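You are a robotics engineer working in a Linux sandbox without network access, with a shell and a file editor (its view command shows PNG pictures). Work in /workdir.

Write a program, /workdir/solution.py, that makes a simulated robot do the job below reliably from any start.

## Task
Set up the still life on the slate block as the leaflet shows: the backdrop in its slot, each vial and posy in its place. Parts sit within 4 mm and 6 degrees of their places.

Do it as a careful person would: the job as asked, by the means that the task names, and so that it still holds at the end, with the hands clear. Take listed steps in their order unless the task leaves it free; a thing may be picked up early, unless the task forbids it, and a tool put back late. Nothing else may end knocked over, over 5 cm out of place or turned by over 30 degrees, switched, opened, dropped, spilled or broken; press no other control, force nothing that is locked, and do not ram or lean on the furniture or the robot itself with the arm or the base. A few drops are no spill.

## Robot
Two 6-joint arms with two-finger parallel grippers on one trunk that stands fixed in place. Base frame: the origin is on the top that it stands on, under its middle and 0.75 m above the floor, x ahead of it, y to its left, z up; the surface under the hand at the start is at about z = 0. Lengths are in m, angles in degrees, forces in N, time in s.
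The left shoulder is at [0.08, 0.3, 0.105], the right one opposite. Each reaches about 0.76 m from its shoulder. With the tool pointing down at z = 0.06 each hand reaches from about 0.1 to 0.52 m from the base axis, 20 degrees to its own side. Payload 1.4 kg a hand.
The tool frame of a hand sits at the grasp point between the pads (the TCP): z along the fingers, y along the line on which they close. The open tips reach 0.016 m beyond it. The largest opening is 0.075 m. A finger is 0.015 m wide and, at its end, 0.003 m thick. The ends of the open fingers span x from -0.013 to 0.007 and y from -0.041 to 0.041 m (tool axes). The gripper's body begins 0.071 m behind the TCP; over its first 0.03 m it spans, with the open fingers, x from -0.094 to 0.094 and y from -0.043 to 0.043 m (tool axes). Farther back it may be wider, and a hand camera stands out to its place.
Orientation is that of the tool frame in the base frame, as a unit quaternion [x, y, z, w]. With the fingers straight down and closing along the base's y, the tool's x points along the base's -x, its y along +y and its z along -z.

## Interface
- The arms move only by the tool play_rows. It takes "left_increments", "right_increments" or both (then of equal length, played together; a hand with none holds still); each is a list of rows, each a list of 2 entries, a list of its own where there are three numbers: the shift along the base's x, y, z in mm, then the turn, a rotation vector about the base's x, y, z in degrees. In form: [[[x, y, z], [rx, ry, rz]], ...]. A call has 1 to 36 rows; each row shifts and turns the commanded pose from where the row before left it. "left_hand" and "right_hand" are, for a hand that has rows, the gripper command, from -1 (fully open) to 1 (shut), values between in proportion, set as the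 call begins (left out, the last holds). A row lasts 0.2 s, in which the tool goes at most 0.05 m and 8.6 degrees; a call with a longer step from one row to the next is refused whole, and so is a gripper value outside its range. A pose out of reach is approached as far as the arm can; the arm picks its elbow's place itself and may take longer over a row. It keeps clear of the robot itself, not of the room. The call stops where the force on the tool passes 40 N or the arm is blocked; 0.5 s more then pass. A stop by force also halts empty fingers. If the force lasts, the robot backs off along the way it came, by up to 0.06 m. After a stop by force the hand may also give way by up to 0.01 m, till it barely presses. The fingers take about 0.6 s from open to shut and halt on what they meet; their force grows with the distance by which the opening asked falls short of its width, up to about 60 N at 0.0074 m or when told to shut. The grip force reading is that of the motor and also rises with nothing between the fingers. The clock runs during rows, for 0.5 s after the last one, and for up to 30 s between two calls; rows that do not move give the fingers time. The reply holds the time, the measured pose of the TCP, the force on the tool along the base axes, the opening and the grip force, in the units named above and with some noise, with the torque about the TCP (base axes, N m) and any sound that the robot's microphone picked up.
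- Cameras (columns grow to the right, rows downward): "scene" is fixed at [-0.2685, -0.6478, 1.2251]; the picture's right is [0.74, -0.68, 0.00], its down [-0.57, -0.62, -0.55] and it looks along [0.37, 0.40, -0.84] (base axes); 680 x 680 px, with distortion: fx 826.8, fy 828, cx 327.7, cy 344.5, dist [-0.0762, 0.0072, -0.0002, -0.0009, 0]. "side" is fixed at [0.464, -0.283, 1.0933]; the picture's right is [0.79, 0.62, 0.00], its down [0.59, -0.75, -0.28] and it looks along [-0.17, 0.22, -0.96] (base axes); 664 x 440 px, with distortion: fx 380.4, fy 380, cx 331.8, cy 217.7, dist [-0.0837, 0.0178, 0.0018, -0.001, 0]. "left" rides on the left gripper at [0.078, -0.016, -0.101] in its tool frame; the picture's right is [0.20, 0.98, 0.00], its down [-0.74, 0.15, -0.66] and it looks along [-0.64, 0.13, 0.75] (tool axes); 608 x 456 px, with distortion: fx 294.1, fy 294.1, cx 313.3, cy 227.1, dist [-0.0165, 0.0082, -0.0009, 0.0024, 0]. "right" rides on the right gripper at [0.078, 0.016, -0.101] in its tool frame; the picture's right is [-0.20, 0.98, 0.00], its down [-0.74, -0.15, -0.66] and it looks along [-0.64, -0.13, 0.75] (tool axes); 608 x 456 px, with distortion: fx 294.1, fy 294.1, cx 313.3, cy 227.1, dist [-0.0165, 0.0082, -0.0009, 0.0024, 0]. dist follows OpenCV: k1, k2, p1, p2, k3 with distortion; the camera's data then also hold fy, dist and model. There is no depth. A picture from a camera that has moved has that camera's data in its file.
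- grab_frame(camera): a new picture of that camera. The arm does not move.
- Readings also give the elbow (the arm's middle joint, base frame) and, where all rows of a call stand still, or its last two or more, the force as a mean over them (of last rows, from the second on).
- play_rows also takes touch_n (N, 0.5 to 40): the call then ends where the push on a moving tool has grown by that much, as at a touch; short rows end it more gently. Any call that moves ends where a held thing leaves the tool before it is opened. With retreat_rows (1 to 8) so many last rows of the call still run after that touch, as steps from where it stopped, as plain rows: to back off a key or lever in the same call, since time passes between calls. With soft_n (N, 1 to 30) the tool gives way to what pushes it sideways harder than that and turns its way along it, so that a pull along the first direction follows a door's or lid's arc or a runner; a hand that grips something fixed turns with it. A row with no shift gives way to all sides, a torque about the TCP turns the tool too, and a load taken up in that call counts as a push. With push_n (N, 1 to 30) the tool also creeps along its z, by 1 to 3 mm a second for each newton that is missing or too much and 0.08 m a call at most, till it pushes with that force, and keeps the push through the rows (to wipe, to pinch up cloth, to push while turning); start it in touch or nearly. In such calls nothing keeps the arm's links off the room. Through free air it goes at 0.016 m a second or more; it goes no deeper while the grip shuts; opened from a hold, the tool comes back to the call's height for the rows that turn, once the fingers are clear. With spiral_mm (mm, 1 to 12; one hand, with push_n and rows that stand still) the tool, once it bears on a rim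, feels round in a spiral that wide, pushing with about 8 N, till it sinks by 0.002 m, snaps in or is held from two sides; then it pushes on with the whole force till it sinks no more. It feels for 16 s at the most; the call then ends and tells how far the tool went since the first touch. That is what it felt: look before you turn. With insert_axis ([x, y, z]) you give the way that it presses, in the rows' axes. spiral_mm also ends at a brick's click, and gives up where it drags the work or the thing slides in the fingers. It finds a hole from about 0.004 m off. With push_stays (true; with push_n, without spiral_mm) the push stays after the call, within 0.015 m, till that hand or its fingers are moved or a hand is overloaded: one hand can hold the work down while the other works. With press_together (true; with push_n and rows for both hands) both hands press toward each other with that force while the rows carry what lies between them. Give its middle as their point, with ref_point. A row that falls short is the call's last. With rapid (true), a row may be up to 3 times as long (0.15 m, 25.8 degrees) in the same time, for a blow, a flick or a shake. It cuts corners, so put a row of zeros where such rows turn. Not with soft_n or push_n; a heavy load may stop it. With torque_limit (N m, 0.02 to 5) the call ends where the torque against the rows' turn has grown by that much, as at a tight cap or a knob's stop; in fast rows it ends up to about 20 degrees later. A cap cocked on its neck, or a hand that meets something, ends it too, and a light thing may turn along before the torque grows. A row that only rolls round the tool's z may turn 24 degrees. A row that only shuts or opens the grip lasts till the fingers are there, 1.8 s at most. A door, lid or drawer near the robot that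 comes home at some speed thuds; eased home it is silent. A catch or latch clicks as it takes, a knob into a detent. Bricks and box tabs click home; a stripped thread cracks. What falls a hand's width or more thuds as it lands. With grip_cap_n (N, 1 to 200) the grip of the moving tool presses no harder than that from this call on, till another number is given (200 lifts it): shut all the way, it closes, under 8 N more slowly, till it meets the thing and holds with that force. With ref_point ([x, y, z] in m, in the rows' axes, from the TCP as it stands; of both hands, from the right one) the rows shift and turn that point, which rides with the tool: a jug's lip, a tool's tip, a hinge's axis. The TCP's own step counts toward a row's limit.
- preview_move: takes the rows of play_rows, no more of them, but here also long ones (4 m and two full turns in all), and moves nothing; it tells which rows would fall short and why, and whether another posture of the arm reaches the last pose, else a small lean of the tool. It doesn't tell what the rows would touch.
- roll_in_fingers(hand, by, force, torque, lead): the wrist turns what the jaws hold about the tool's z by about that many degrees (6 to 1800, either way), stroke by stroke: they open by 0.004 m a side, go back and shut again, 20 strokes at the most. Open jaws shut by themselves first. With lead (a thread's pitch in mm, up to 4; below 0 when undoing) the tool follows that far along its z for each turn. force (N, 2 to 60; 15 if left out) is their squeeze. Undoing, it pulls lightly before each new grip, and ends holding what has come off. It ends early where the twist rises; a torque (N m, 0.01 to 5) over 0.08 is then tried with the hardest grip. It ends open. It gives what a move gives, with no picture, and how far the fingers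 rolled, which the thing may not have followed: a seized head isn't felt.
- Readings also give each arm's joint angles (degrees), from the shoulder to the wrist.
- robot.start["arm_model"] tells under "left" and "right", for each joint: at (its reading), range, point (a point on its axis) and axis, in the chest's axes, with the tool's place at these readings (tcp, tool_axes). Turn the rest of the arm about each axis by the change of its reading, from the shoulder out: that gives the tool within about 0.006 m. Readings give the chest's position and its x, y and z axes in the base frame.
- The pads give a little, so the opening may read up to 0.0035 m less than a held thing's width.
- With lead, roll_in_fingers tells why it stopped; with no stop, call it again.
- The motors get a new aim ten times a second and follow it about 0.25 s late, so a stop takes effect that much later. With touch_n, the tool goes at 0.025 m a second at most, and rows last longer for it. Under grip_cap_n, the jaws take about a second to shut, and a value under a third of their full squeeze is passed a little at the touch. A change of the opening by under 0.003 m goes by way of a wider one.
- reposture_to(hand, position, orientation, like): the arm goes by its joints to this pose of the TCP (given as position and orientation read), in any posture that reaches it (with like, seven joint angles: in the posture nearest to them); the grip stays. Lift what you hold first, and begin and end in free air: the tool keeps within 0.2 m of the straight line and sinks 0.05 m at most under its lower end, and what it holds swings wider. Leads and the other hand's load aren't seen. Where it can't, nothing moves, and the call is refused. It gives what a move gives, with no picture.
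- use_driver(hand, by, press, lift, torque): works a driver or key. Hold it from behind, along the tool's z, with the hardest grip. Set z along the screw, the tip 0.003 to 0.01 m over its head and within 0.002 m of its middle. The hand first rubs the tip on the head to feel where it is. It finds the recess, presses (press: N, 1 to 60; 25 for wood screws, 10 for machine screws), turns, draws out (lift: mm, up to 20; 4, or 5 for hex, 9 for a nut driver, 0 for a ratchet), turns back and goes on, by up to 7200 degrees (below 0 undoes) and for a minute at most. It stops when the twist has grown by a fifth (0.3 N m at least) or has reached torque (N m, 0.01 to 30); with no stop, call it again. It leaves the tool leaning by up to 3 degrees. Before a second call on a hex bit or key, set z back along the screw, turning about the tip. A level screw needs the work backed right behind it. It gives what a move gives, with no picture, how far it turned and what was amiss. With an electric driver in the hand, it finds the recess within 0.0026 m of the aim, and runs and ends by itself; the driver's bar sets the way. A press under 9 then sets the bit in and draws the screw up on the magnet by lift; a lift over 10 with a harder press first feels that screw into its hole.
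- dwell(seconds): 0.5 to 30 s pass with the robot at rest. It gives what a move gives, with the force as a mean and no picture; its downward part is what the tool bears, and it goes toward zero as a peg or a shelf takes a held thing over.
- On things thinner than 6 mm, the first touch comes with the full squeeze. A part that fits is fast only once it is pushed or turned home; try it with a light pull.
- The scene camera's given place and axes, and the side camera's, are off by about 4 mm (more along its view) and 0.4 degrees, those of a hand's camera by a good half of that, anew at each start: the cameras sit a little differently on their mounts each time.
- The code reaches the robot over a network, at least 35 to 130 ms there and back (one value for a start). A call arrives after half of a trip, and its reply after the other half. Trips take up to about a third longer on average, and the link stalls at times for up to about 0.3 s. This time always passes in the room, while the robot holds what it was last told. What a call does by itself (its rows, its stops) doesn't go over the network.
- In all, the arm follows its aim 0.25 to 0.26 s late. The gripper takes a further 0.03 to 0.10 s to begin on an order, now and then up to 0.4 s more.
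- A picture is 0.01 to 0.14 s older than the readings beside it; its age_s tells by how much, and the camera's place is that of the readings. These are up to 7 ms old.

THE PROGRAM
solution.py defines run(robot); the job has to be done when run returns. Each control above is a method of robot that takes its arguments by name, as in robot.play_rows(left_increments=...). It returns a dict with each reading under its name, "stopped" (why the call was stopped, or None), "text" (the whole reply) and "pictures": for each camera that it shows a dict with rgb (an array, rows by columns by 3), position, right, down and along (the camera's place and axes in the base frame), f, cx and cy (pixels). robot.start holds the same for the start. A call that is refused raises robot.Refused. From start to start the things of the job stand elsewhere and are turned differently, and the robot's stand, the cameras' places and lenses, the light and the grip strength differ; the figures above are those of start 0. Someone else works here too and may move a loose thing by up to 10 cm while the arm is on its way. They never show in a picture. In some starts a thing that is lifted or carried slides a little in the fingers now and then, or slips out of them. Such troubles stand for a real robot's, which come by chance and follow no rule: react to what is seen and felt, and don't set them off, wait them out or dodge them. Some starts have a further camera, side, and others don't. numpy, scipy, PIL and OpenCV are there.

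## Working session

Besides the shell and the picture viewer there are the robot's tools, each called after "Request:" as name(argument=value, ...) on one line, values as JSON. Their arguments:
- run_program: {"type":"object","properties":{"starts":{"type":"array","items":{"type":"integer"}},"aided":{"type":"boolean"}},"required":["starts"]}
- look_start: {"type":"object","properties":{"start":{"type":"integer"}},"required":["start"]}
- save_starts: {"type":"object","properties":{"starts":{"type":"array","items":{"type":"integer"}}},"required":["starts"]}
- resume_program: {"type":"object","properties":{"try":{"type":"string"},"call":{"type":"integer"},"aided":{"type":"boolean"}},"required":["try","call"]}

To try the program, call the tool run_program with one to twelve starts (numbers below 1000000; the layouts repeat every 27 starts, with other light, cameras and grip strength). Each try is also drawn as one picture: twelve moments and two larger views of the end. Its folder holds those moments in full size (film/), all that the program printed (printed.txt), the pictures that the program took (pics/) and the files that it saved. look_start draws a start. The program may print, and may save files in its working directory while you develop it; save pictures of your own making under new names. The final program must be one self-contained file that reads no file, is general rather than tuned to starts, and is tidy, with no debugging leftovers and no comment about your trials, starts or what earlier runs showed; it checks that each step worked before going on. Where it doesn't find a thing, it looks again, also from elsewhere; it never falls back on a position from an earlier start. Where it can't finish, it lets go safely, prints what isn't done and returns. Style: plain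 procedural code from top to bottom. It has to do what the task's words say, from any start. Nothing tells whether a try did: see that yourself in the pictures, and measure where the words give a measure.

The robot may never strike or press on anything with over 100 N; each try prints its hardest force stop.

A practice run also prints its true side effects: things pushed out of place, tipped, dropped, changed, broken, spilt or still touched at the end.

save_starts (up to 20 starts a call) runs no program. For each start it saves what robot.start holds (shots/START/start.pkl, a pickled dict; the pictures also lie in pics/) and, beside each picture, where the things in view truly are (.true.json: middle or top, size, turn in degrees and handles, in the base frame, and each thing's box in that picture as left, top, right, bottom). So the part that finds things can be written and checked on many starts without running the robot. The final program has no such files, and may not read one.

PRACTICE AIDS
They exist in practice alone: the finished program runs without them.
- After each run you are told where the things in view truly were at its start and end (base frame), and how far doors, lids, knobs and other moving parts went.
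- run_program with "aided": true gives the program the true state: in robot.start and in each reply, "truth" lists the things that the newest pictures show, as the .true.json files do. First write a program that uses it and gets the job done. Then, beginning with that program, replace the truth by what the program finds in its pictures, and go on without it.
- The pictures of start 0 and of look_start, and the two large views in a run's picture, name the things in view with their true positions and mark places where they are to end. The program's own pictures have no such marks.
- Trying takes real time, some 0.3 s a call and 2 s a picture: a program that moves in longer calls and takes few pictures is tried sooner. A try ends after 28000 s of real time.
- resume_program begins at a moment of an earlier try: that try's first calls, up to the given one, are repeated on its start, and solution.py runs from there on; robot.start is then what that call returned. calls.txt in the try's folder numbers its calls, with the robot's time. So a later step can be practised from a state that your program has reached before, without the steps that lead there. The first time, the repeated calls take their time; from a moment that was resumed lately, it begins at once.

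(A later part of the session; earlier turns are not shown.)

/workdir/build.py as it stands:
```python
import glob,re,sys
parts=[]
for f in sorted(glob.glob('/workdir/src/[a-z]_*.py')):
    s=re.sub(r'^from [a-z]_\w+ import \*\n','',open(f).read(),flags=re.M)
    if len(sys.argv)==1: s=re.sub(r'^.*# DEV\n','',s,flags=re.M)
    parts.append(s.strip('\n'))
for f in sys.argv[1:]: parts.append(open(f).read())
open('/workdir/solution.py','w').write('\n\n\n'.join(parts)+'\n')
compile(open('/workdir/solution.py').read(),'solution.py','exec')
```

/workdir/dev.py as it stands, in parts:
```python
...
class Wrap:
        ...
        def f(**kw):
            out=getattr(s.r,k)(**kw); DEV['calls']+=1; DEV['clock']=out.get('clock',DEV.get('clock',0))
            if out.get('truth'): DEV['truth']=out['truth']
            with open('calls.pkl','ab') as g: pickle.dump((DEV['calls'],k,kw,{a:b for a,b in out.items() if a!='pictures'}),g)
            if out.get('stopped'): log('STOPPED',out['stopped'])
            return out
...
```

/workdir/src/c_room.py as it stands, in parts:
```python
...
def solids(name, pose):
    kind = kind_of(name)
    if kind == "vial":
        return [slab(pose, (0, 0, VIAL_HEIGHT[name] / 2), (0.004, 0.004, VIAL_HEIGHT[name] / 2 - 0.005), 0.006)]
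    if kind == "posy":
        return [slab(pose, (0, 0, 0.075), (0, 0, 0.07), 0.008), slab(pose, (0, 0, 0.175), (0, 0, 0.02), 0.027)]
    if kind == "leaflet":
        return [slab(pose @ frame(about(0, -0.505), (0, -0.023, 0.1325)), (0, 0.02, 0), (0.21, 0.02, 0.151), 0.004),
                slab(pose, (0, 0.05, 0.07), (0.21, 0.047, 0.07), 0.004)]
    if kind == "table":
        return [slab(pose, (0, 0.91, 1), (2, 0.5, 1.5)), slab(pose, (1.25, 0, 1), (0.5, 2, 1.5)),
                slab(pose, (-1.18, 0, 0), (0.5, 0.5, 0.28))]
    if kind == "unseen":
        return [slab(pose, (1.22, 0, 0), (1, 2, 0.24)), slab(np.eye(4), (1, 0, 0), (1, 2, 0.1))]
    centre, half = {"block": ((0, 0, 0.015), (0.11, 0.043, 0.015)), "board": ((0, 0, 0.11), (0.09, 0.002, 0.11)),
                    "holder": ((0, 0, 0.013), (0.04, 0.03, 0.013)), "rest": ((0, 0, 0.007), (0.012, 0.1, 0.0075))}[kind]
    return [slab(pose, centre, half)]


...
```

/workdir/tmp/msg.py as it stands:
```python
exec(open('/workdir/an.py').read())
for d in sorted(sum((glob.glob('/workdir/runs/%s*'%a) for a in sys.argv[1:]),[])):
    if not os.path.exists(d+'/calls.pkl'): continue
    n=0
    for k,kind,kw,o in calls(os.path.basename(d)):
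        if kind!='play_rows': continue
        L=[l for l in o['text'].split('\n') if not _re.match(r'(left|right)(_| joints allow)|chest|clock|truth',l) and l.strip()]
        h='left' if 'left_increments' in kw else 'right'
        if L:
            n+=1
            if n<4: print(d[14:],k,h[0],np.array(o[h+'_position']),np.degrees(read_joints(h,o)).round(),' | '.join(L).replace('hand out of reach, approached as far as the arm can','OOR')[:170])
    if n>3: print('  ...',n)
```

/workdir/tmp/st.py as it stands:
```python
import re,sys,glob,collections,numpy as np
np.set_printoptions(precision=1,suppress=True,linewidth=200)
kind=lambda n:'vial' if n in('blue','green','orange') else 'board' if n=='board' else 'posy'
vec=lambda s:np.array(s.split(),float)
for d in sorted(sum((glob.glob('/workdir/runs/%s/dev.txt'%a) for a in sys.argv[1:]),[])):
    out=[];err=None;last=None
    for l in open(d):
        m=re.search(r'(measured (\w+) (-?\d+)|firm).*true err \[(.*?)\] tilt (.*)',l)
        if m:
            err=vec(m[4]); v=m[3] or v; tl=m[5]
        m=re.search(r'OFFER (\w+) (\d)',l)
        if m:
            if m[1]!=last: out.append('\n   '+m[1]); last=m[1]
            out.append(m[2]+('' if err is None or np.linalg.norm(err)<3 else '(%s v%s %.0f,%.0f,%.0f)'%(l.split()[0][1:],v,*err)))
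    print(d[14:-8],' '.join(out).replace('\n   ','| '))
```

```bash
cd /workdir && cat an.py tools.py | head -60; ls shots/4/pics; python - <<'E'
import cv2,numpy as np
ims=[cv2.resize(cv2.imread(f'shots/{s}/pics/'+[f for f in __import__('os').listdir(f'shots/{s}/pics') if f.endswith('side.png')][0]),None,fx=1,fy=1) for s in (4,6,7,24)]
cv2.imwrite('tmp/m.png',np.vstack([np.hstack(ims[:2]),np.hstack(ims[2:])]))
E
```

```text
import sys,os,glob; sys.path[:0]=['/workdir']
from tools import load,true_world,perr,mont,read_joints,NAMES
import re as _re
for _f in sorted(glob.glob('/workdir/src/[a-z]_*.py')): exec(compile(_re.sub(r'^from [a-z]_\w+ import \*','',open(_f).read(),flags=_re.M),_f,'exec'))
exec(open('/workdir/dev.py').read())
os.makedirs('/workdir/tmp/dry',exist_ok=True); os.chdir('/workdir/tmp/dry')
def calls(run):
    out=[]
    with open('/workdir/runs/%s/calls.pkl'%run,'rb') as f:
        while True:
            try: out.append(pickle.load(f))
            except EOFError: return out
def getjob(run,tag='end'): return restore(None,sorted(glob.glob('/workdir/runs/%s/job_*%s*.pkl'%(run,tag)))[-1])
def img(v): return np.ascontiguousarray(cv2.imread(v['dir']+'/'+v['file'])[...,::-1])
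def overlay(v,name,pose,size=300,text='',bl=()):
    S=fine_outline(name,pose,v); P=np.vstack([s[0] for s in S]); uv=project(v,apply(pose,P)); im=img(v)
    ok=(uv>0).all(1)&(uv<im.shape[1::-1]).all(1)
    if not ok.any(): return np.zeros((size,size,3),np.uint8)
    c=(uv[ok].min(0)+uv[ok].max(0))/2; r=max((uv[ok].max(0)-uv[ok].min(0)).max()*.6,15); k=size/2/r
    A=np.array([[k,0,size/2-k*c[0]],[0,k,size/2-k*c[1]]]); out=cv2.warpAffine(im,A,(size,size),flags=cv2.INTER_CUBIC)
    if 'rgb' not in v: revive(v)
    _,e,_,seen,found=trace(v,inverse(v['pose'])@pose,S,2)
    seen&=in_sight(v['pose'][:3,3],apply(pose,P),bl,(P[:,2]>.031)&(name=='block'))
    for p,q,s,f in zip(uv[ok],e[ok],seen[ok],found[ok]):
        col=(0,0,255) if not s else (0,255,0) if f and np.linalg.norm(p-q)<.9 else (255,0,0)
        cv2.circle(out,tuple(np.round((A@np.r_[p,1])*8).astype(int).tolist()),8,col,-1,cv2.LINE_AA,3)
    cv2.putText(out,text,(2,12),0,.42,(255,255,0),1); return out
import pickle, json, numpy as np, cv2, glob, os
def load(s): return pickle.load(open(f'/workdir/shots/{s}/start.pkl','rb'))
def truth(s):
    out={}
    for f in glob.glob(f'/workdir/shots/{s}/pics/*.true.json'):
        for t in json.load(open(f))['things']:
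            out[(t['name'],tuple(t['centre']))]=t
    return list(out.values())
def mont(ims,cols,name,scale=1.0):
    h=max(i.shape[0] for i in ims); w=max(i.shape[1] for i in ims)
    rows=(len(ims)+cols-1)//cols
    M=np.zeros((rows*h,cols*w,3),np.uint8)
    for k,i in enumerate(ims):
        if i.ndim==2: i=np.dstack([i]*3)
        M[(k//cols)*h:(k//cols)*h+i.shape[0],(k%cols)*w:(k%cols)*w+i.shape[1]]=i
    if scale!=1: M=cv2.resize(M,None,fx=scale,fy=scale,interpolation=cv2.INTER_AREA if scale<1 else cv2.INTER_CUBIC)
    cv2.imwrite('/workdir/tmp/'+name,M[...,::-1])
import sys; sys.path.insert(0,'/workdir/src')
NAMES={'slate block':'block','backdrop board':'board','short glass vial':'green','medium glass vial':'blue','tall glass vial':'orange','pink dried posy':'pink','teal dried posy':'teal','yellow dried posy':'yellow','stem rest':'rest','still life leaflet':'leaflet','slotted block':'holder'}
def true_world(T):
    from a_kin import flat_frame,frame,about
    if isinstance(T,int): T=truth(T)
    W={}; bd=[t for t in T if t['name']=='clear pane']
    for t in T:
        n=NAMES.get(t['name']); c=t['centre']
        if n is None or (n=='holder' and (c[1]>0.6 or c[0]<0.05)): continue
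        P=flat_frame(c[0],c[1],np.radians(t['yaw']))
        if n=='board': P[2,3]=0.006
        if 'posy' in t['name']: P=P@frame(about(1,np.pi/2),(-0.105,0,0.02))
        W[n]=P
    return W
LAY=[s for s in range(27) if s!=22]
def perr(n,P,T):
000_left.json
000_left.png
000_left.true.json
000_right.json
000_right.png
000_right.true.json
000_scene.json
000_scene.png
000_scene.true.json
000_side.json
000_side.png
000_side.true.json
```

View /workdir/tmp/m.png

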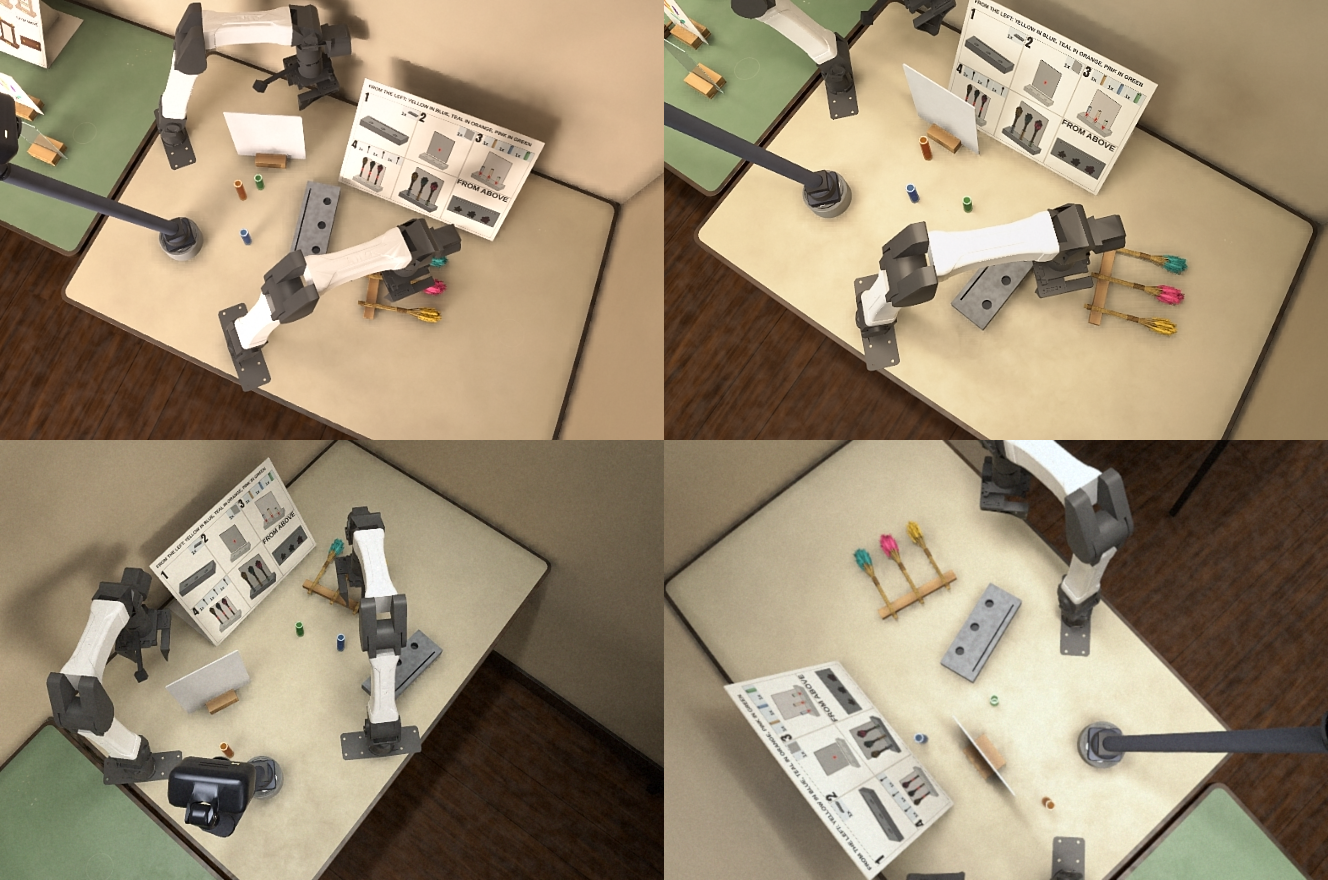

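```bash
cd /workdir && sed -i 's/slab(pose, (-1.18, 0, 0), (0.5, 0.5, 0.28))/slab(pose, (-1.22, 0, 0), (0.5, 0.5, 0.27))/' src/c_room.py && grep -n "1.22" src/c_room.py && python build.py dev.py && (OMP_NUM_THREADS=1 timeout 500 python fake.py x 4 1 2>&1 | tail -5)
```

```text
104:                slab(pose, (-1.22, 0, 0), (0.5, 0.5, 0.27))]
106:        return [slab(pose, (1.22, 0, 0), (1, 2, 0.24)), slab(np.eye(4), (1, 0, 0), (1, 2, 0.1))]
The still life is set up. 0 4 clock 870 pics 270 cpu 31 plans 12 set() MB 174
The still life is set up. 0 1 clock 954 pics 295 cpu 44 plans 14 set() MB 174
```

Request:
run_program(starts=[28,31,33,34,51,52,40,30,35], aided=true)

```text
start 28: the program ran to its end; ended at 1225 s after 565 calls; force stops 0; side effects: none; picture: runs/016_start28/film.png
truly, at the start (base frame, m): slate block middle [0.304, -0.091, 0.015], turned 145.0 degrees; backdrop board middle [0.245, 0.095, 0.116], turned -44.0 degrees; short glass vial middle [0.139, 0.039, 0.028], turned -156.0 degrees; pink dried posy middle [0.475, -0.343, 0.02], turned -36.0 degrees; medium glass vial middle [0.138, -0.102, 0.036], turned 17.0 degrees; yellow dried posy middle [0.434, -0.399, 0.02], turned -36.0 degrees; tall glass vial middle [0.178, 0.076, 0.044], turned -46.0 degrees; teal dried posy middle [0.517, -0.287, 0.02], turned -36.0 degrees; stem rest middle [0.415, -0.299, 0.007], turned -36.0 degrees; slotted block middle [0.247, 0.096, 0.013], turned -44.0 degrees; still life leaflet middle [0.502, 0.066, 0.133], turned -46.0 degrees
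truly, at the end (base frame, m): slate block middle [0.304, -0.091, 0.015], turned 145.0 degrees; backdrop board middle [0.287, -0.117, 0.118], turned -35.0 degrees; short glass vial middle [0.262, -0.039, 0.036], turned -40.0 degrees; pink dried posy middle [0.262, -0.039, 0.118], turned -112.0 degrees; medium glass vial middle [0.368, -0.114, 0.044], turned -71.0 degrees; yellow dried posy middle [0.366, -0.114, 0.118], turned -113.0 degrees; tall glass vial middle [0.315, -0.077, 0.052], turned -51.0 degrees; teal dried posy middle [0.316, -0.077, 0.118], turned -113.0 degrees; stem rest middle [0.415, -0.299, 0.007], turned -36.0 degrees; slotted block middle [0.248, 0.095, 0.013], turned -44.0 degrees; still life leaflet middle [0.502, 0.066, 0.133], turned -46.0 degrees
the left arm has no clear way
the left arm has no clear way
The still life is set up.

start 31: the program ran to its end; ended at 974 s after 503 calls; force stops 0; side effects: none; picture: runs/016_start31/film.png
truly, at the start (base frame, m): slate block middle [0.32, -0.086, 0.015], turned 56.0 degrees; backdrop board middle [0.284, 0.138, 0.116], turned -26.0 degrees; short glass vial middle [0.229, 0.071, 0.028], turned 25.0 degrees; pink dried posy middle [0.472, -0.301, 0.02], turned -32.0 degrees; medium glass vial middle [0.151, -0.059, 0.036], turned -121.0 degrees; yellow dried posy middle [0.435, -0.361, 0.02], turned -32.0 degrees; tall glass vial middle [0.178, 0.06, 0.044], turned -7.0 degrees; teal dried posy middle [0.509, -0.241, 0.02], turned -32.0 degrees; stem rest middle [0.408, -0.262, 0.007], turned -32.0 degrees; slotted block middle [0.285, 0.14, 0.013], turned -26.0 degrees; still life leaflet middle [0.638, -0.068, 0.133], turned -44.0 degrees
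truly, at the end (base frame, m): slate block middle [0.32, -0.086, 0.015], turned 56.0 degrees; backdrop board middle [0.294, -0.07, 0.118], turned -123.0 degrees; short glass vial middle [0.371, -0.042, 0.036], turned 126.0 degrees; pink dried posy middle [0.371, -0.043, 0.118], turned 92.0 degrees; medium glass vial middle [0.3, -0.15, 0.044], turned -58.0 degrees; yellow dried posy middle [0.301, -0.15, 0.118], turned 70.0 degrees; tall glass vial middle [0.335, -0.096, 0.052], turned 25.0 degrees; teal dried posy middle [0.336, -0.097, 0.118], turned 105.0 degrees; stem rest middle [0.408, -0.262, 0.007], turned -32.0 degrees; slotted block middle [0.285, 0.14, 0.013], turned -26.0 degrees
The still life is set up.

start 33: the program ran to its end; ended at 1423 s after 690 calls; force stops 0; side effects: none; picture: runs/016_start33/film.png
truly, at the start (base frame, m): slate block middle [0.335, -0.269, 0.015], turned 39.0 degrees; backdrop board middle [0.294, 0.091, 0.116], turned -48.0 degrees; short glass vial middle [0.303, -0.097, 0.028], turned -143.0 degrees; pink dried posy middle [0.62, -0.359, 0.02], turned -28.0 degrees; medium glass vial middle [0.19, -0.048, 0.036], turned -70.0 degrees; yellow dried posy middle [0.587, -0.42, 0.02], turned -28.0 degrees; tall glass vial middle [0.238, 0.05, 0.044], turned -34.0 degrees; teal dried posy middle [0.654, -0.297, 0.02], turned -28.0 degrees; stem rest middle [0.555, -0.323, 0.007], turned -28.0 degrees; slotted block middle [0.296, 0.092, 0.013], turned -48.0 degrees; still life leaflet middle [0.512, 0.082, 0.133], turned -45.0 degrees
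truly, at the end (base frame, m): slate block middle [0.335, -0.269, 0.015], turned 39.0 degrees; backdrop board middle [0.316, -0.245, 0.118], turned -141.0 degrees; pink dried posy middle [0.399, -0.242, 0.118], turned 80.0 degrees; medium glass vial middle [0.296, -0.323, 0.044], turned -144.0 degrees; yellow dried posy middle [0.297, -0.323, 0.118], turned 43.0 degrees; teal dried posy middle [0.347, -0.283, 0.118], turned 64.0 degrees; slotted block middle [0.298, 0.092, 0.013], turned -48.0 degrees; still life leaflet middle [0.512, 0.082, 0.133], turned -45.0 degrees; stem rest middle [0.555, -0.323, 0.007], turned -28.0 degrees
the yellow posy jams on its way in
The still life is set up.

start 34: the program ran to its end; ended at 1039 s after 528 calls; force stops 0; side effects: none; picture: runs/016_start34/film.png
truly, at the start (base frame, m): slate block middle [0.247, -0.383, 0.015], turned 129.0 degrees; backdrop board middle [0.221, 0.098, 0.116], turned -67.0 degrees; short glass vial middle [0.385, -0.124, 0.028], turned 90.0 degrees; pink dried posy middle [0.543, -0.274, 0.02], turned -34.0 degrees; medium glass vial middle [0.329, -0.229, 0.036], turned -12.0 degrees; yellow dried posy middle [0.504, -0.333, 0.02], turned -34.0 degrees; tall glass vial middle [0.072, 0.08, 0.044], turned -37.0 degrees; teal dried posy middle [0.582, -0.216, 0.02], turned -34.0 degrees; stem rest middle [0.481, -0.233, 0.007], turned -34.0 degrees; slotted block middle [0.223, 0.099, 0.013], turned -67.0 degrees; still life leaflet middle [0.583, 0.021, 0.133], turned -46.0 degrees
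truly, at the end (base frame, m): slate block middle [0.247, -0.383, 0.015], turned 129.0 degrees; backdrop board middle [0.221, -0.404, 0.118], turned 129.0 degrees; short glass vial middle [0.22, -0.321, 0.036], turned 56.0 degrees; pink dried posy middle [0.22, -0.321, 0.118], turned -81.0 degrees; medium glass vial middle [0.301, -0.422, 0.044], turned -45.0 degrees; yellow dried posy middle [0.302, -0.422, 0.118], turned -87.0 degrees; tall glass vial middle [0.26, -0.371, 0.052], turned 86.0 degrees; teal dried posy middle [0.26, -0.371, 0.118], turned -63.0 degrees; slotted block middle [0.222, 0.098, 0.013], turned -66.0 degrees; stem rest middle [0.481, -0.233, 0.007], turned -34.0 degrees
The still life is set up.

start 51: the program ran to its end; ended at 1727 s after 806 calls; force stops 0; side effects: none; picture: runs/016_start51/film.png
truly, at the start (base frame, m): slate block middle [0.277, -0.24, 0.015], turned 63.0 degrees; backdrop board middle [0.252, 0.038, 0.116], turned -48.0 degrees; short glass vial middle [0.239, -0.083, 0.028], turned 167.0 degrees; pink dried posy middle [0.476, -0.388, 0.02], turned -56.0 degrees; medium glass vial middle [0.391, 0.009, 0.036], turned -65.0 degrees; yellow dried posy middle [0.418, -0.427, 0.02], turned -56.0 degrees; tall glass vial middle [0.113, 0.128, 0.044], turned -56.0 degrees; teal dried posy middle [0.535, -0.349, 0.02], turned -56.0 degrees; slotted block middle [0.253, 0.039, 0.013], turned -48.0 degrees; stem rest middle [0.435, -0.326, 0.007], turned -56.0 degrees; still life leaflet middle [0.528, 0.061, 0.133], turned -46.0 degrees
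truly, at the end (base frame, m): slate block middle [0.277, -0.24, 0.015], turned 63.0 degrees; backdrop board middle [0.249, -0.226, 0.118], turned -117.0 degrees; short glass vial middle [0.323, -0.19, 0.036], turned 49.0 degrees; pink dried posy middle [0.323, -0.189, 0.118], turned -124.0 degrees; medium glass vial middle [0.263, -0.305, 0.044], turned 58.0 degrees; yellow dried posy middle [0.263, -0.304, 0.118], turned 58.0 degrees; tall glass vial middle [0.294, -0.248, 0.052], turned -102.0 degrees; teal dried posy middle [0.294, -0.247, 0.118], turned 74.0 degrees; stem rest middle [0.437, -0.326, 0.007], turned -56.0 degrees; slotted block middle [0.253, 0.039, 0.013], turned -48.0 degrees; still life leaflet middle [0.528, 0.061, 0.133], turned -46.0 degrees
The still life is set up.

start 52: the program ran to its end; ended at 1065 s after 555 calls; force stops 0; side effects: none; picture: runs/016_start52/film.png
truly, at the start (base frame, m): slate block middle [0.381, -0.235, 0.015], turned 34.0 degrees; backdrop board middle [0.286, 0.019, 0.116], turned -35.0 degrees; short glass vial middle [0.263, -0.062, 0.028], turned 130.0 degrees; pink dried posy middle [0.552, -0.371, 0.02], turned -65.0 degrees; medium glass vial middle [0.407, -0.072, 0.036], turned -138.0 degrees; yellow dried posy middle [0.488, -0.401, 0.02], turned -65.0 degrees; tall glass vial middle [0.256, 0.161, 0.044], turned -69.0 degrees; teal dried posy middle [0.615, -0.341, 0.02], turned -65.0 degrees; slotted block middle [0.287, 0.021, 0.013], turned -35.0 degrees; still life leaflet middle [0.527, 0.076, 0.133], turned -47.0 degrees; stem rest middle [0.519, -0.303, 0.007], turned -65.0 degrees
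truly, at the end (base frame, m): slate block middle [0.381, -0.235, 0.015], turned 34.0 degrees; backdrop board middle [0.367, -0.212, 0.118], turned -146.0 degrees; short glass vial middle [0.446, -0.214, 0.036], turned -108.0 degrees; pink dried posy middle [0.446, -0.213, 0.118], turned 81.0 degrees; medium glass vial middle [0.338, -0.287, 0.044], turned -15.0 degrees; yellow dried posy middle [0.338, -0.286, 0.118], turned 37.0 degrees; tall glass vial middle [0.391, -0.25, 0.052], turned -54.0 degrees; teal dried posy middle [0.391, -0.249, 0.118], turned 76.0 degrees; stem rest middle [0.519, -0.303, 0.007], turned -65.0 degrees; slotted block middle [0.287, 0.022, 0.013], turned -35.0 degrees; still life leaflet middle [0.527, 0.076, 0.133], turned -47.0 degrees
no longer seen where it was: pink posy
The still life is set up.

start 40: the program crashed; ended at 89 s after 41 calls; force stops 0; side effects: none; picture: runs/016_start40/film.png
truly, at the start (base frame, m): slate block middle [0.224, -0.157, 0.015], turned 100.0 degrees; backdrop board middle [0.402, 0.193, 0.116], turned -66.0 degrees; short glass vial middle [0.318, -0.157, 0.028], turned 50.0 degrees; pink dried posy middle [0.319, -0.413, 0.02], turned -76.0 degrees; medium glass vial middle [0.335, -0.225, 0.036], turned -151.0 degrees; yellow dried posy middle [0.25, -0.429, 0.02], turned -76.0 degrees; tall glass vial middle [0.192, 0.182, 0.044], turned -123.0 degrees; teal dried posy middle [0.387, -0.396, 0.02], turned -76.0 degrees; slotted block middle [0.404, 0.194, 0.013], turned -66.0 degrees; stem rest middle [0.301, -0.34, 0.007], turned -76.0 degrees; still life leaflet middle [0.581, -0.162, 0.133], turned -91.0 degrees; clear pane middle [0.226, 0.713, 0.095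], turned -90.0 degrees
truly, at the end (base frame, m): slate block middle [0.236, -0.102, 0.015], turned 99.0 degrees; backdrop board middle [0.402, 0.193, 0.116], turned -66.0 degrees; short glass vial middle [0.318, -0.157, 0.028], turned 50.0 degrees; pink dried posy middle [0.319, -0.413, 0.02], turned -76.0 degrees; medium glass vial middle [0.335, -0.225, 0.036], turned -151.0 degrees; yellow dried posy middle [0.25, -0.429, 0.02], turned -76.0 degrees; tall glass vial middle [0.192, 0.182, 0.044], turned -123.0 degrees; teal dried posy middle [0.387, -0.396, 0.02], turned -76.0 degrees; stem rest middle [0.301, -0.34, 0.007], turned -76.0 degrees; slotted block middle [0.404, 0.194, 0.013], turned -66.0 degrees; still life leaflet middle [0.581, -0.162, 0.133], turned -91.0 degrees
no longer seen where it was: block
Traceback (most recent call last):
  File "solution.py", line 2174, in run
    trouble = trouble and attempt(job, recover)[1]
                          ~~~~~~~^^^^^^^^^^^^^^
  File "solution.py", line 2161, in attempt
    return action(job), None
           ~~~~~~^^^^^
  File "solution.py", line 2113, in recover
    confirm(job, job["unconfirmed"].pop())
    ~~~~~~~^^^^^^^^^^^^^^^^^^^^^^^^^^^^^^^
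  File "solution.py", line 1803, in confirm
    if name in job["spots"] and inspect(job, name, middle_of(name), 0.002) < 1:
                                ~~~~~~~^^^^^^^^^^^^^^^^^^^^^^^^^^^^^^^^^^^
  File "solution.py", line 1552, in inspect
    verdict += glance(job, view_closely(job, name, doubt), name)
                           ~~~~~~~~~~~~^^^^^^^^^^^^^^^^^^
  File "solution.py", line 1527, in view_closely
    if np.linalg.norm(off_place(job, name)) < 0.15:
                      ~~~~~~~~~^^^^^^^^^^^
  File "solution.py", line 1557, in off_place
    return apply(job["world"][name], middle_of(name)) - apply(place_of(name, job["world"]["block"]), middle_of(name))
                                                              ~~~~~~~~^^^^^^^^^^^^^^^^^^^^^^^^^^^^^
  File "solution.py", line 235, in place_of
    return block @ frame(position=(COLUMN[name] * HOLE_PITCH, HOLE_Y, BLOCK_FLOOR + VIAL_FLOOR * (name in POSIES)))
                                   ~~~~~~^^^^^^
KeyError: 'block'

start 30: the program ran to its end; ended at 1430 s after 674 calls; force stops 0; side effects: none; picture: runs/016_start30/film.png
truly, at the start (base frame, m): slate block middle [0.436, -0.149, 0.015], turned 5.0 degrees; backdrop board middle [0.268, 0.134, 0.116], turned -55.0 degrees; short glass vial middle [0.323, -0.288, 0.028], turned 80.0 degrees; pink dried posy middle [0.549, -0.417, 0.02], turned -63.0 degrees; medium glass vial middle [0.294, -0.061, 0.036], turned -83.0 degrees; yellow dried posy middle [0.487, -0.448, 0.02], turned -63.0 degrees; tall glass vial middle [0.18, 0.018, 0.044], turned -47.0 degrees; teal dried posy middle [0.611, -0.385, 0.02], turned -63.0 degrees; slotted block middle [0.27, 0.135, 0.013], turned -55.0 degrees; still life leaflet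 middle [0.582, 0.034, 0.133], turned -45.0 degrees; stem rest middle [0.515, -0.35, 0.007], turned -63.0 degrees
truly, at the end (base frame, m): slate block middle [0.436, -0.149, 0.015], turned 5.0 degrees; backdrop board middle [0.434, -0.118, 0.118], turned -175.0 degrees; short glass vial middle [0.503, -0.161, 0.036], turned -170.0 degrees; pink dried posy middle [0.504, -0.162, 0.118], turned 88.0 degrees; medium glass vial middle [0.374, -0.173, 0.044], turned 30.0 degrees; yellow dried posy middle [0.375, -0.173, 0.118], turned 51.0 degrees; tall glass vial middle [0.438, -0.166, 0.052], turned -121.0 degrees; teal dried posy middle [0.438, -0.165, 0.118], turned 90.0 degrees; slotted block middle [0.269, 0.134, 0.013], turned -55.0 degrees; stem rest middle [0.515, -0.35, 0.007], turned -63.0 degrees
no longer seen where it was: green vial
no longer seen where it was: blue vial
The still life is set up.

start 35: the program ran to its end; ended at 926 s after 466 calls; force stops 0; side effects: none; picture: runs/016_start35/film.png
truly, at the start (base frame, m): slate block middle [0.316, -0.24, 0.015], turned 173.0 degrees; backdrop board middle [0.45, 0.032, 0.116], turned -118.0 degrees; short glass vial middle [0.332, -0.123, 0.028], turned -56.0 degrees; pink dried posy middle [0.336, -0.427, 0.02], turned -92.0 degrees; medium glass vial middle [0.325, 0.139, 0.036], turned -123.0 degrees; yellow dried posy middle [0.266, -0.425, 0.02], turned -92.0 degrees; tall glass vial middle [0.294, 0.206, 0.044], turned -101.0 degrees; teal dried posy middle [0.405, -0.429, 0.02], turned -92.0 degrees; stem rest middle [0.338, -0.352, 0.007], turned -92.0 degrees; slotted block middle [0.451, 0.031, 0.013], turned -118.0 degrees; clear pane middle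 [0.276, 0.663, 0.095], turned -90.0 degrees; slotted block middle [0.277, 0.663, 0.013], turned -90.0 degrees
truly, at the end (base frame, m): slate block middle [0.316, -0.24, 0.015], turned 173.0 degrees; backdrop board middle [0.312, -0.267, 0.118], turned 173.0 degrees; short glass vial middle [0.253, -0.215, 0.036], turned -50.0 degrees; pink dried posy middle [0.254, -0.216, 0.118], turned -19.0 degrees; medium glass vial middle [0.382, -0.23, 0.044], turned 128.0 degrees; yellow dried posy middle [0.383, -0.23, 0.118], turned -30.0 degrees; tall glass vial middle [0.318, -0.223, 0.052], turned -125.0 degrees; teal dried posy middle [0.319, -0.223, 0.118], turned -42.0 degrees; stem rest middle [0.338, -0.352, 0.007], turned -92.0 degrees; clear pane middle [0.276, 0.663, 0.095], turned -90.0 degrees; slotted block middle [0.451, 0.031, 0.013], turned -118.0 degrees; still life leaflet middle [0.629, -0.171, 0.133], turned -90.0 degrees
The still life is set up.
```

```bash
cd /workdir && cp -r src tmp/src_016 && python tmp/st.py '016*' && for s in 28 31 33 34 51 52 30 35; do echo == $s; grep -E "TROUBLE|END|STRAIGHTEN|FOUND" runs/016_start$s/dev.txt | sed 's/ cpu[0-9]*//; s/  */ /g' | cut -c1-400; done; python tmp/msg.py 016 | cut -c1-200 | head -30
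```

```text
016_start28 | board 1 | blue 1 | green 1 | orange 1 | yellow 1 | teal 1 | pink 1
016_start30 | board 1 | blue 1 | orange 1 | green 1 | yellow 1 | teal 0 1(523 v4 0,-3,-1) | pink 1(634 v4 1,-2,2)
016_start31 | board 1 | blue 1 | green 1 | orange 1 | pink 1 | teal 1 | yellow 1
016_start33 | board 1 | green 1 | orange 1 | blue 1 | pink 1 | teal 1 | yellow 1(612 v1 1,1,9) 1(653 v2 -1,0,8)
016_start34 | board 1 | blue 1 | orange 1 | green 1 | yellow 1 | teal 1 | pink 1
016_start35 | board 1 | blue 1 | orange 1 | green 1 | yellow 1 | teal 1 | pink 1(387 v3 -0,-1,4)
016_start40 
016_start51 | board 1 | orange 1 | blue 0 1 | green 1 | teal 1(483 v3 -1,0,3) | yellow 1(572 v4 2,-1,6) | pink 0 1
016_start52 | board 1 | blue 1 | green 1 | orange 1 | pink 1 | teal 1 | yellow 1
== 28
[375 792s] TROUBLE the left arm has no clear way ['work_on', 'bring', 'reach_and_grip', 'approach', 'clear_way']
[377 817s] TROUBLE the left arm has no clear way ['work_on', 'bring', 'reach_and_grip', 'approach', 'clear_way']
[565 1224s] END ('board', '[-1. 0. 0.] tilt 0') ('blue', '[-0.6 0.1 0. ] tilt 0') ('orange', '[-1. 0.2 0. ] tilt 0') ('green', '[-0.8 -0.5 -0. ] tilt 0') ('yellow', '[1. 1.3 0. ] tilt 0') ('teal', '[-1.8 -0.4 0. ] tilt 0') ('pink', '[-0.8 -0.5 0. ] tilt 0')
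== 31
[123 276s] STRAIGHTEN board 0.021 right (0,210,40)
[503 974s] END ('board', '[-1.3 -0.5 0. ] tilt 0') ('blue', '[ 0.8 -1.2 0. ] tilt 0') ('orange', '[ 0.1 -0. 0. ] tilt 0') ('green', '[-0. 0.3 -0. ] tilt 0') ('yellow', '[ 1.3 -2. 0. ] tilt 0') ('teal', '[-0.2 -1.4 0. ] tilt 0') ('pink', '[-0.8 -0.2 0. ] tilt 0')
== 33
[252 559s] STRAIGHTEN board 0.021 right (0,210,50)
[273 590s] STRAIGHTEN board 0.02 right (0,210,70)
[293 627s] STRAIGHTEN board 0.021 right (-30,210,50)
[620 1272s] TROUBLE the yellow posy jams on its way in ['work_on', 'bring', 'set_in', 'lower']
[690 1423s] END ('board', '[ 0.3 -0.4 0. ] tilt 0') ('blue', '[0.7 0.6 0. ] tilt 0') ('orange', '[1.1 0.3 0. ] tilt 0') ('green', '[ 1. -0.7 -0. ] tilt 0') ('yellow', '[ 1.5 -0.1 0. ] tilt 0') ('teal', '[ 0.5 -0.4 0. ] tilt 0') ('pink', '[ 1.7 -1.3 0. ] tilt 0')
== 34
[528 1039s] END ('board', '[0. 2.4 0. ] tilt 1') ('blue', '[0.7 0.6 0. ] tilt 0') ('orange', '[1.1 0.3 0. ] tilt 0') ('green', '[ 0.2 -0. -0. ] tilt 0') ('yellow', '[ 0.1 -0.2 0. ] tilt 0') ('teal', '[1.1 0.3 0. ] tilt 0') ('pink', '[ 0.2 -0. 0. ] tilt 0')
== 51
[169 474s] STRAIGHTEN board 0.02 left (-60,210,80)
[191 512s] STRAIGHTEN board 0.016 right (30,210,40)
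[347 830s] STRAIGHTEN board 0.019 left (-60,210,90)
[369 872s] STRAIGHTEN board 0.015 left (0,210,70)
[390 905s] STRAIGHTEN board 0.014 right (0,210,60)
[712 1551s] STRAIGHTEN pink 0.014 left (0,80,-58)
[762 1645s] STRAIGHTEN board 0.014 right (80,60,-60)
[806 1727s] END ('board', '[-0.2 0.3 0. ] tilt 0') ('blue', '[0.7 1. 0. ] tilt 0') ('orange', '[ 0.6 -0.8 0. ] tilt 0') ('green', '[ 0.4 -0.3 -0. ] tilt 0') ('yellow', '[1.6 1.4 0. ] tilt 0') ('teal', '[ 1.5 -0.3 0. ] tilt 0') ('pink', '[1.3 0.2 0. ] tilt 0')
== 52
[124 294s] STRAIGHTEN board 0.022 right (30,210,30)
[149 336s] STRAIGHTEN board 0.022 right (30,210,40)
[211 451s] TROUBLE no longer seen where it was: pink posy ['work_on', 'bring', 'set_in', 'lower', 'review', 'inspect', 'glance']
[216 453s] FOUND blue [ 336.68 -291.46 3.92] [0. 0. 1.] true err [-0.2 0.8 -4.1] tilt 0.1/0
[216 453s] FOUND pink [ 500.32 -284.68 30.73] [ 0.45 -0.89 -0.05] true err [-2.8 1.1 5.1] tilt 93.0/90
[299 603s] STRAIGHTEN board 0.02 right (-30,210,90)
[555 1065s] END ('board', '[ 1.3 -4.1 0. ] tilt 2') ('blue', '[ 0.3 -1.1 0. ] tilt 0') ('orange', '[-0.1 -0. 0. ] tilt 0') ('green', '[ 0.6 -0.9 -0. ] tilt 0') ('yellow', '[ 0.8 -0.2 0. ] tilt 0') ('teal', '[0.5 0.8 0. ] tilt 0') ('pink', '[ 1.2 -0.1 0. ] tilt 0')
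== 30
[62 156s] TROUBLE no longer seen where it was: green vial ['work_on', 'calibrate', 'glance']
[82 184s] FOUND green [ 319.99 -285.93 0.42] [-0. -0. 1.] true err [-1. 0.4 0.4] tilt 0.0/0
[109 245s] TROUBLE no longer seen where it was: blue vial ['work_on', 'calibrate', 'glance']
[140 294s] FOUND blue [291.47 -58.15 0.02] [-0. 0. 1.] true err [-0.2 1.6 0. ] tilt 0.0/0
[238 545s] STRAIGHTEN board 0.021 right (0,210,60)
[674 1430s] END ('board', '[0.7 0.1 0. ] tilt 0') ('blue', '[ 1.1 -0.5 0. ] tilt 0') ('orange', '[0.5 0.9 0. ] tilt 0') ('green', '[ 0.7 0.2 -0. ] tilt 0') ('yellow', '[ 2.1 -0.6 0. ] tilt 0') ('teal', '[0.6 1.9 0. ] tilt 0') ('pink', '[ 1.6 -0.9 0. ] tilt 0')
== 35
[227 479s] STRAIGHTEN board 0.022 right (30,210,40)
[248 513s] STRAIGHTEN board 0.021 right (60,210,30)
[426 855s] STRAIGHTEN board 0.007 right (-30,210,30)
[444 885s] STRAIGHTEN board 0.005 right (-30,210,30)
[444 885s] STRAIGHTEN board 0.005 right (-30,210,30)
[444 885s] STRAIGHTEN board 0.005 right (-30,210,30)
[444 885s] STRAIGHTEN board 0.005 right (-30,210,30)
[466 926s] END ('board', '[ 0.7 -3.7 0. ] tilt 2') ('blue', '[0.7 0. 0. ] tilt 0') ('orange', '[0.1 0.9 0. ] tilt 0') ('green', '[ 0.6 0.9 -0. ] tilt 0') ('yellow', '[-0.3 -0.1 0. ] tilt 0') ('teal', '[-0.9 0.8 0. ] tilt 0') ('pink', '[-0.5 1.7 0. ] tilt 0')
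016_start30 169 r [ 0.27 -0.    0.23] [ 43. -16.  73. -68.  42. -87.] stops so far: 1 | stopped in row 21 (right hand): the arm was blocked; the commanded pose is now the measured one
016_start30 171 r [ 0.34 -0.13  0.15] [ 55. -24.  65.  -8. -66. 111.] stops so far: 1
016_start30 173 r [ 0.49 -0.14  0.25] [ 17.  18. -27.  70.  -4. 102.] stops so far: 1
  ... 277
```

```bash
cd /workdir && cat tmp/lean.py; for s in 28 31 33 34 51 52 30 35; do echo == $s; grep -E "REVIEW board|STRAIGHTEN board|OFFER" runs/016_start$s/dev.txt | sed 's/ cpu[0-9]*//; s/  */ /g; s/OFFER \([a-z]*\).*/OFFER \1/' | cut -c1-100; done
```

```text
exec(open('/workdir/an.py').read())
for d in sorted(sum((glob.glob('/workdir/runs/%s*'%a) for a in sys.argv[1:]),[])):
    f=glob.glob(d+'/job_*afterboard.pkl')
    if not f: continue
    k0=int(os.path.basename(f[0]).split('_')[1]); line=d[14:]; last=None; T={}
    for k,kind,kw,o in calls(os.path.basename(d)):
        T.update({NAMES.get(t['name']):t for t in o.get('truth') or []})
        if k>=k0-(4 if '013' in d else 9) and 'clock' in o:
            u=(np.array(T['board']['centre'])-T['block']['centre'])@about(2,np.radians(T['block']['yaw']))*1000-[0,31,103]
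            if last is None or abs(u[1]-last)>.9 or k<k0: line+=' | %ds %.1f'%(o['clock'],u[1]); last=u[1]
            c=o['clock']
    print(line[:260],'END %ds'%c,u.round(1),T['board']['tilt'])
== 28
[96 251s] OFFER board
[105 262s] REVIEW board 3 [0. 0.3 0.7] true [-1. 0. 0.] tilt 0
[136 331s] OFFER blue
[204 453s] OFFER green
[245 534s] OFFER orange
[258 545s] REVIEW board 2 [-0.7 -0.1 1.5] true [-1. 0. 0.] tilt 0
[324 695s] OFFER yellow
[443 967s] OFFER teal
[529 1156s] OFFER pink
[546 1185s] REVIEW board 2 [0.1 0. 1.3] true [-1. 0. 0.] tilt 0
== 31
[113 261s] OFFER board
[123 276s] REVIEW board 4 [-0.8 -5.2 0.5] true [-0.7 -4.9 0. ] tilt 3
[123 276s] STRAIGHTEN board 0.021 right (0,210,40)
[145 308s] REVIEW board 2 [-0.4 -1.9 0.4] true [-0.7 -1.3 0. ] tilt 1
[175 369s] OFFER blue
[242 491s] OFFER green
[281 564s] OFFER orange
[294 574s] REVIEW board 4 [-1.2 -1.3 1.1] true [-0.7 -1.3 0. ] tilt 1
[327 650s] OFFER pink
[411 797s] OFFER teal
[463 891s] OFFER yellow
[482 926s] REVIEW board 2 [-0.8 -0.1 1. ] true [-1.3 -0.5 0. ] tilt 0
== 33
[120 292s] OFFER board
[129 302s] REVIEW board 4 [ 0.1 -2.5 0.3] true [ 1.3 -2.4 0. ] tilt 1
[160 374s] OFFER green
[201 465s] OFFER orange
[239 540s] OFFER blue
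[252 559s] REVIEW board 2 [-0.1 -4.4 -0.1] true [ 0.8 -4.6 0. ] tilt 2
[252 559s] STRAIGHTEN board 0.021 right (0,210,50)
[273 590s] REVIEW board 3 [-0.7 2.5 3. ] true [-0.6 1.6 0. ] tilt 1
[273 590s] STRAIGHTEN board 0.02 right (0,210,70)
[293 627s] REVIEW board 2 [-1. 3.6 5. ] true [0. 2.4 0. ] tilt 1
[293 627s] STRAIGHTEN board 0.021 right (-30,210,50)
[315 663s] REVIEW board 3 [-0.5 0.2 0.1] true [ 0.3 -0.4 0. ] tilt 0
[417 887s] OFFER pink
[496 1029s] OFFER teal
[612 1253s] OFFER yellow
[653 1349s] OFFER yellow
[670 1380s] REVIEW board 3 [-0.4 -0.2 -0.5] true [ 0.3 -0.4 0. ] tilt 0
== 34
[90 233s] OFFER board
[99 244s] REVIEW board 3 [-0.5 1.6 -0.2] true [0. 2.4 0. ] tilt 1
[129 303s] OFFER blue
[169 379s] OFFER orange
[206 439s] OFFER green
[222 467s] REVIEW board 4 [-0.9 1.4 -1.5] true [0. 2.4 0. ] tilt 1
[292 591s] OFFER yellow
[380 768s] OFFER teal
[490 957s] OFFER pink
[508 990s] REVIEW board 2 [-0.7 2. -2.3] true [0. 2.4 0. ] tilt 1
== 51
[160 462s] OFFER board
[169 474s] REVIEW board 2 [-0.2 -5.1 1.1] true [ 0.3 -5.1 0. ] tilt 3
[169 474s] STRAIGHTEN board 0.02 left (-60,210,80)
[191 512s] REVIEW board 3 [ 0.5 -5.3 0.1] true [ 1.6 -5.5 0. ] tilt 3
[191 512s] STRAIGHTEN board 0.016 right (30,210,40)
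[215 556s] REVIEW board 2 [-0.8 -2.3 0.4] true [-0.2 -1.9 0. ] tilt 1
[245 621s] OFFER orange
[287 720s] OFFER blue
[297 741s] OFFER blue
[336 819s] OFFER green
[347 830s] REVIEW board 2 [-0.9 -3. 0.8] true [-0.7 -3.3 0. ] tilt 2
[347 830s] STRAIGHTEN board 0.019 left (-60,210,90)
[369 872s] REVIEW board 2 [ 0.4 -4.7 -0. ] true [ 1.1 -4.6 0. ] tilt 3
[369 872s] STRAIGHTEN board 0.015 left (0,210,70)
[390 905s] REVIEW board 2 [ 0.7 -3.8 0.2] true [ 2. -4.2 0. ] tilt 2
[390 905s] STRAIGHTEN board 0.014 right (0,210,60)
[412 940s] REVIEW board 3 [-1. -2.2 -1.5] true [-0.2 -1.9 0. ] tilt 1
[483 1088s] OFFER teal
[572 1268s] OFFER yellow
[690 1518s] OFFER pink
[699 1534s] OFFER pink
[739 1607s] REVIEW board 2 [-0.8 -3.3 0.3] true [-0.7 -3.3 0. ] tilt 2
[762 1645s] STRAIGHTEN board 0.014 right (80,60,-60)
[784 1683s] REVIEW board 2 [-0.8 0.8 1. ] true [-0.2 0.3 0. ] tilt 0
[787 1691s] REVIEW board 2 [-0.7 0.7 0.9] true [-0.2 0.3 0. ] tilt 0
== 52
[115 282s] OFFER board
[124 294s] REVIEW board 4 [-0.7 -4.4 0.5] true [-0.1 -4.4 0. ] tilt 2
[124 294s] STRAIGHTEN board 0.022 right (30,210,30)
[149 336s] REVIEW board 1 [ 0.6 -4.1 -2.4] true [-0.4 -3. 0. ] tilt 2
[149 336s] STRAIGHTEN board 0.022 right (30,210,40)
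[170 364s] REVIEW board 2 [-0.5 -2.6 -0.1] true [-0.4 -3. 0. ] tilt 1
[200 428s] OFFER blue
[252 526s] OFFER green
[288 592s] OFFER orange
[299 603s] REVIEW board 2 [-1.1 -3.3 2.7] true [-1. -3.8 0. ] tilt 2
[299 603s] STRAIGHTEN board 0.02 right (-30,210,90)
[319 632s] REVIEW board 2 [ 0.3 -1.9 2.7] true [ 1. -2.7 0. ] tilt 1
[392 775s] OFFER pink
[475 924s] OFFER teal
[517 996s] OFFER yellow
[537 1029s] REVIEW board 2 [ 0.2 -2.5 2. ] true [ 1.3 -4.1 0. ] tilt 2
== 30
[229 534s] OFFER board
[238 545s] REVIEW board 4 [-0.5 3.4 0.6] true [-0. 3.1 0. ] tilt 2
[238 545s] STRAIGHTEN board 0.021 right (0,210,60)
[259 586s] REVIEW board 2 [ 0.8 -0.9 -0.7] true [0.7 0.1 0. ] tilt 0
[291 658s] OFFER blue
[331 737s] OFFER orange
[374 828s] OFFER green
[385 838s] REVIEW board 2 [ 0.8 -0.2 1.7] true [0.7 0.1 0. ] tilt 0
[416 902s] OFFER yellow
[509 1080s] OFFER teal
[523 1110s] OFFER teal
[634 1340s] OFFER pink
[654 1377s] REVIEW board 2 [ 0.4 -0.2 2.2] true [0.7 0.1 0. ] tilt 0
== 35
[99 257s] OFFER board
[108 268s] REVIEW board 4 [ 0.6 -2.9 0.4] true [ 0.6 -2.7 0. ] tilt 2
[139 331s] OFFER blue
[178 400s] OFFER orange
[216 468s] OFFER green
[227 479s] REVIEW board 2 [ 0.8 -4.2 0.7] true [ 0.7 -3.7 0. ] tilt 2
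[227 479s] STRAIGHTEN board 0.022 right (30,210,40)
[248 513s] REVIEW board 2 [-0.2 -4.1 4.6] true [ 0.8 -4.7 0. ] tilt 3
[248 513s] STRAIGHTEN board 0.021 right (60,210,30)
[270 546s] REVIEW board 1 [ 0.6 -2.2 0.4] true [ 0.4 -1.7 0. ] tilt 1
[300 607s] OFFER yellow
[343 693s] OFFER teal
[387 783s] OFFER pink
[405 811s] REVIEW board 3 [ 0.8 -3.8 0.1] true [ 0.7 -3.7 0. ] tilt 2
[426 855s] STRAIGHTEN board 0.007 right (-30,210,30)
[444 885s] REVIEW board 3 [ 1.5 -4.8 -1.5] true [ 0.7 -3.7 0. ] tilt 2
[444 885s] STRAIGHTEN board 0.005 right (-30,210,30)
[444 885s] STRAIGHTEN board 0.005 right (-30,210,30)
[444 885s] STRAIGHTEN board 0.005 right (-30,210,30)
[444 885s] STRAIGHTEN board 0.005 right (-30,210,30)
[448 889s] REVIEW board 3 [-0.6 -3.8 2.8] true [ 0.7 -3.7 0. ] tilt 2
```

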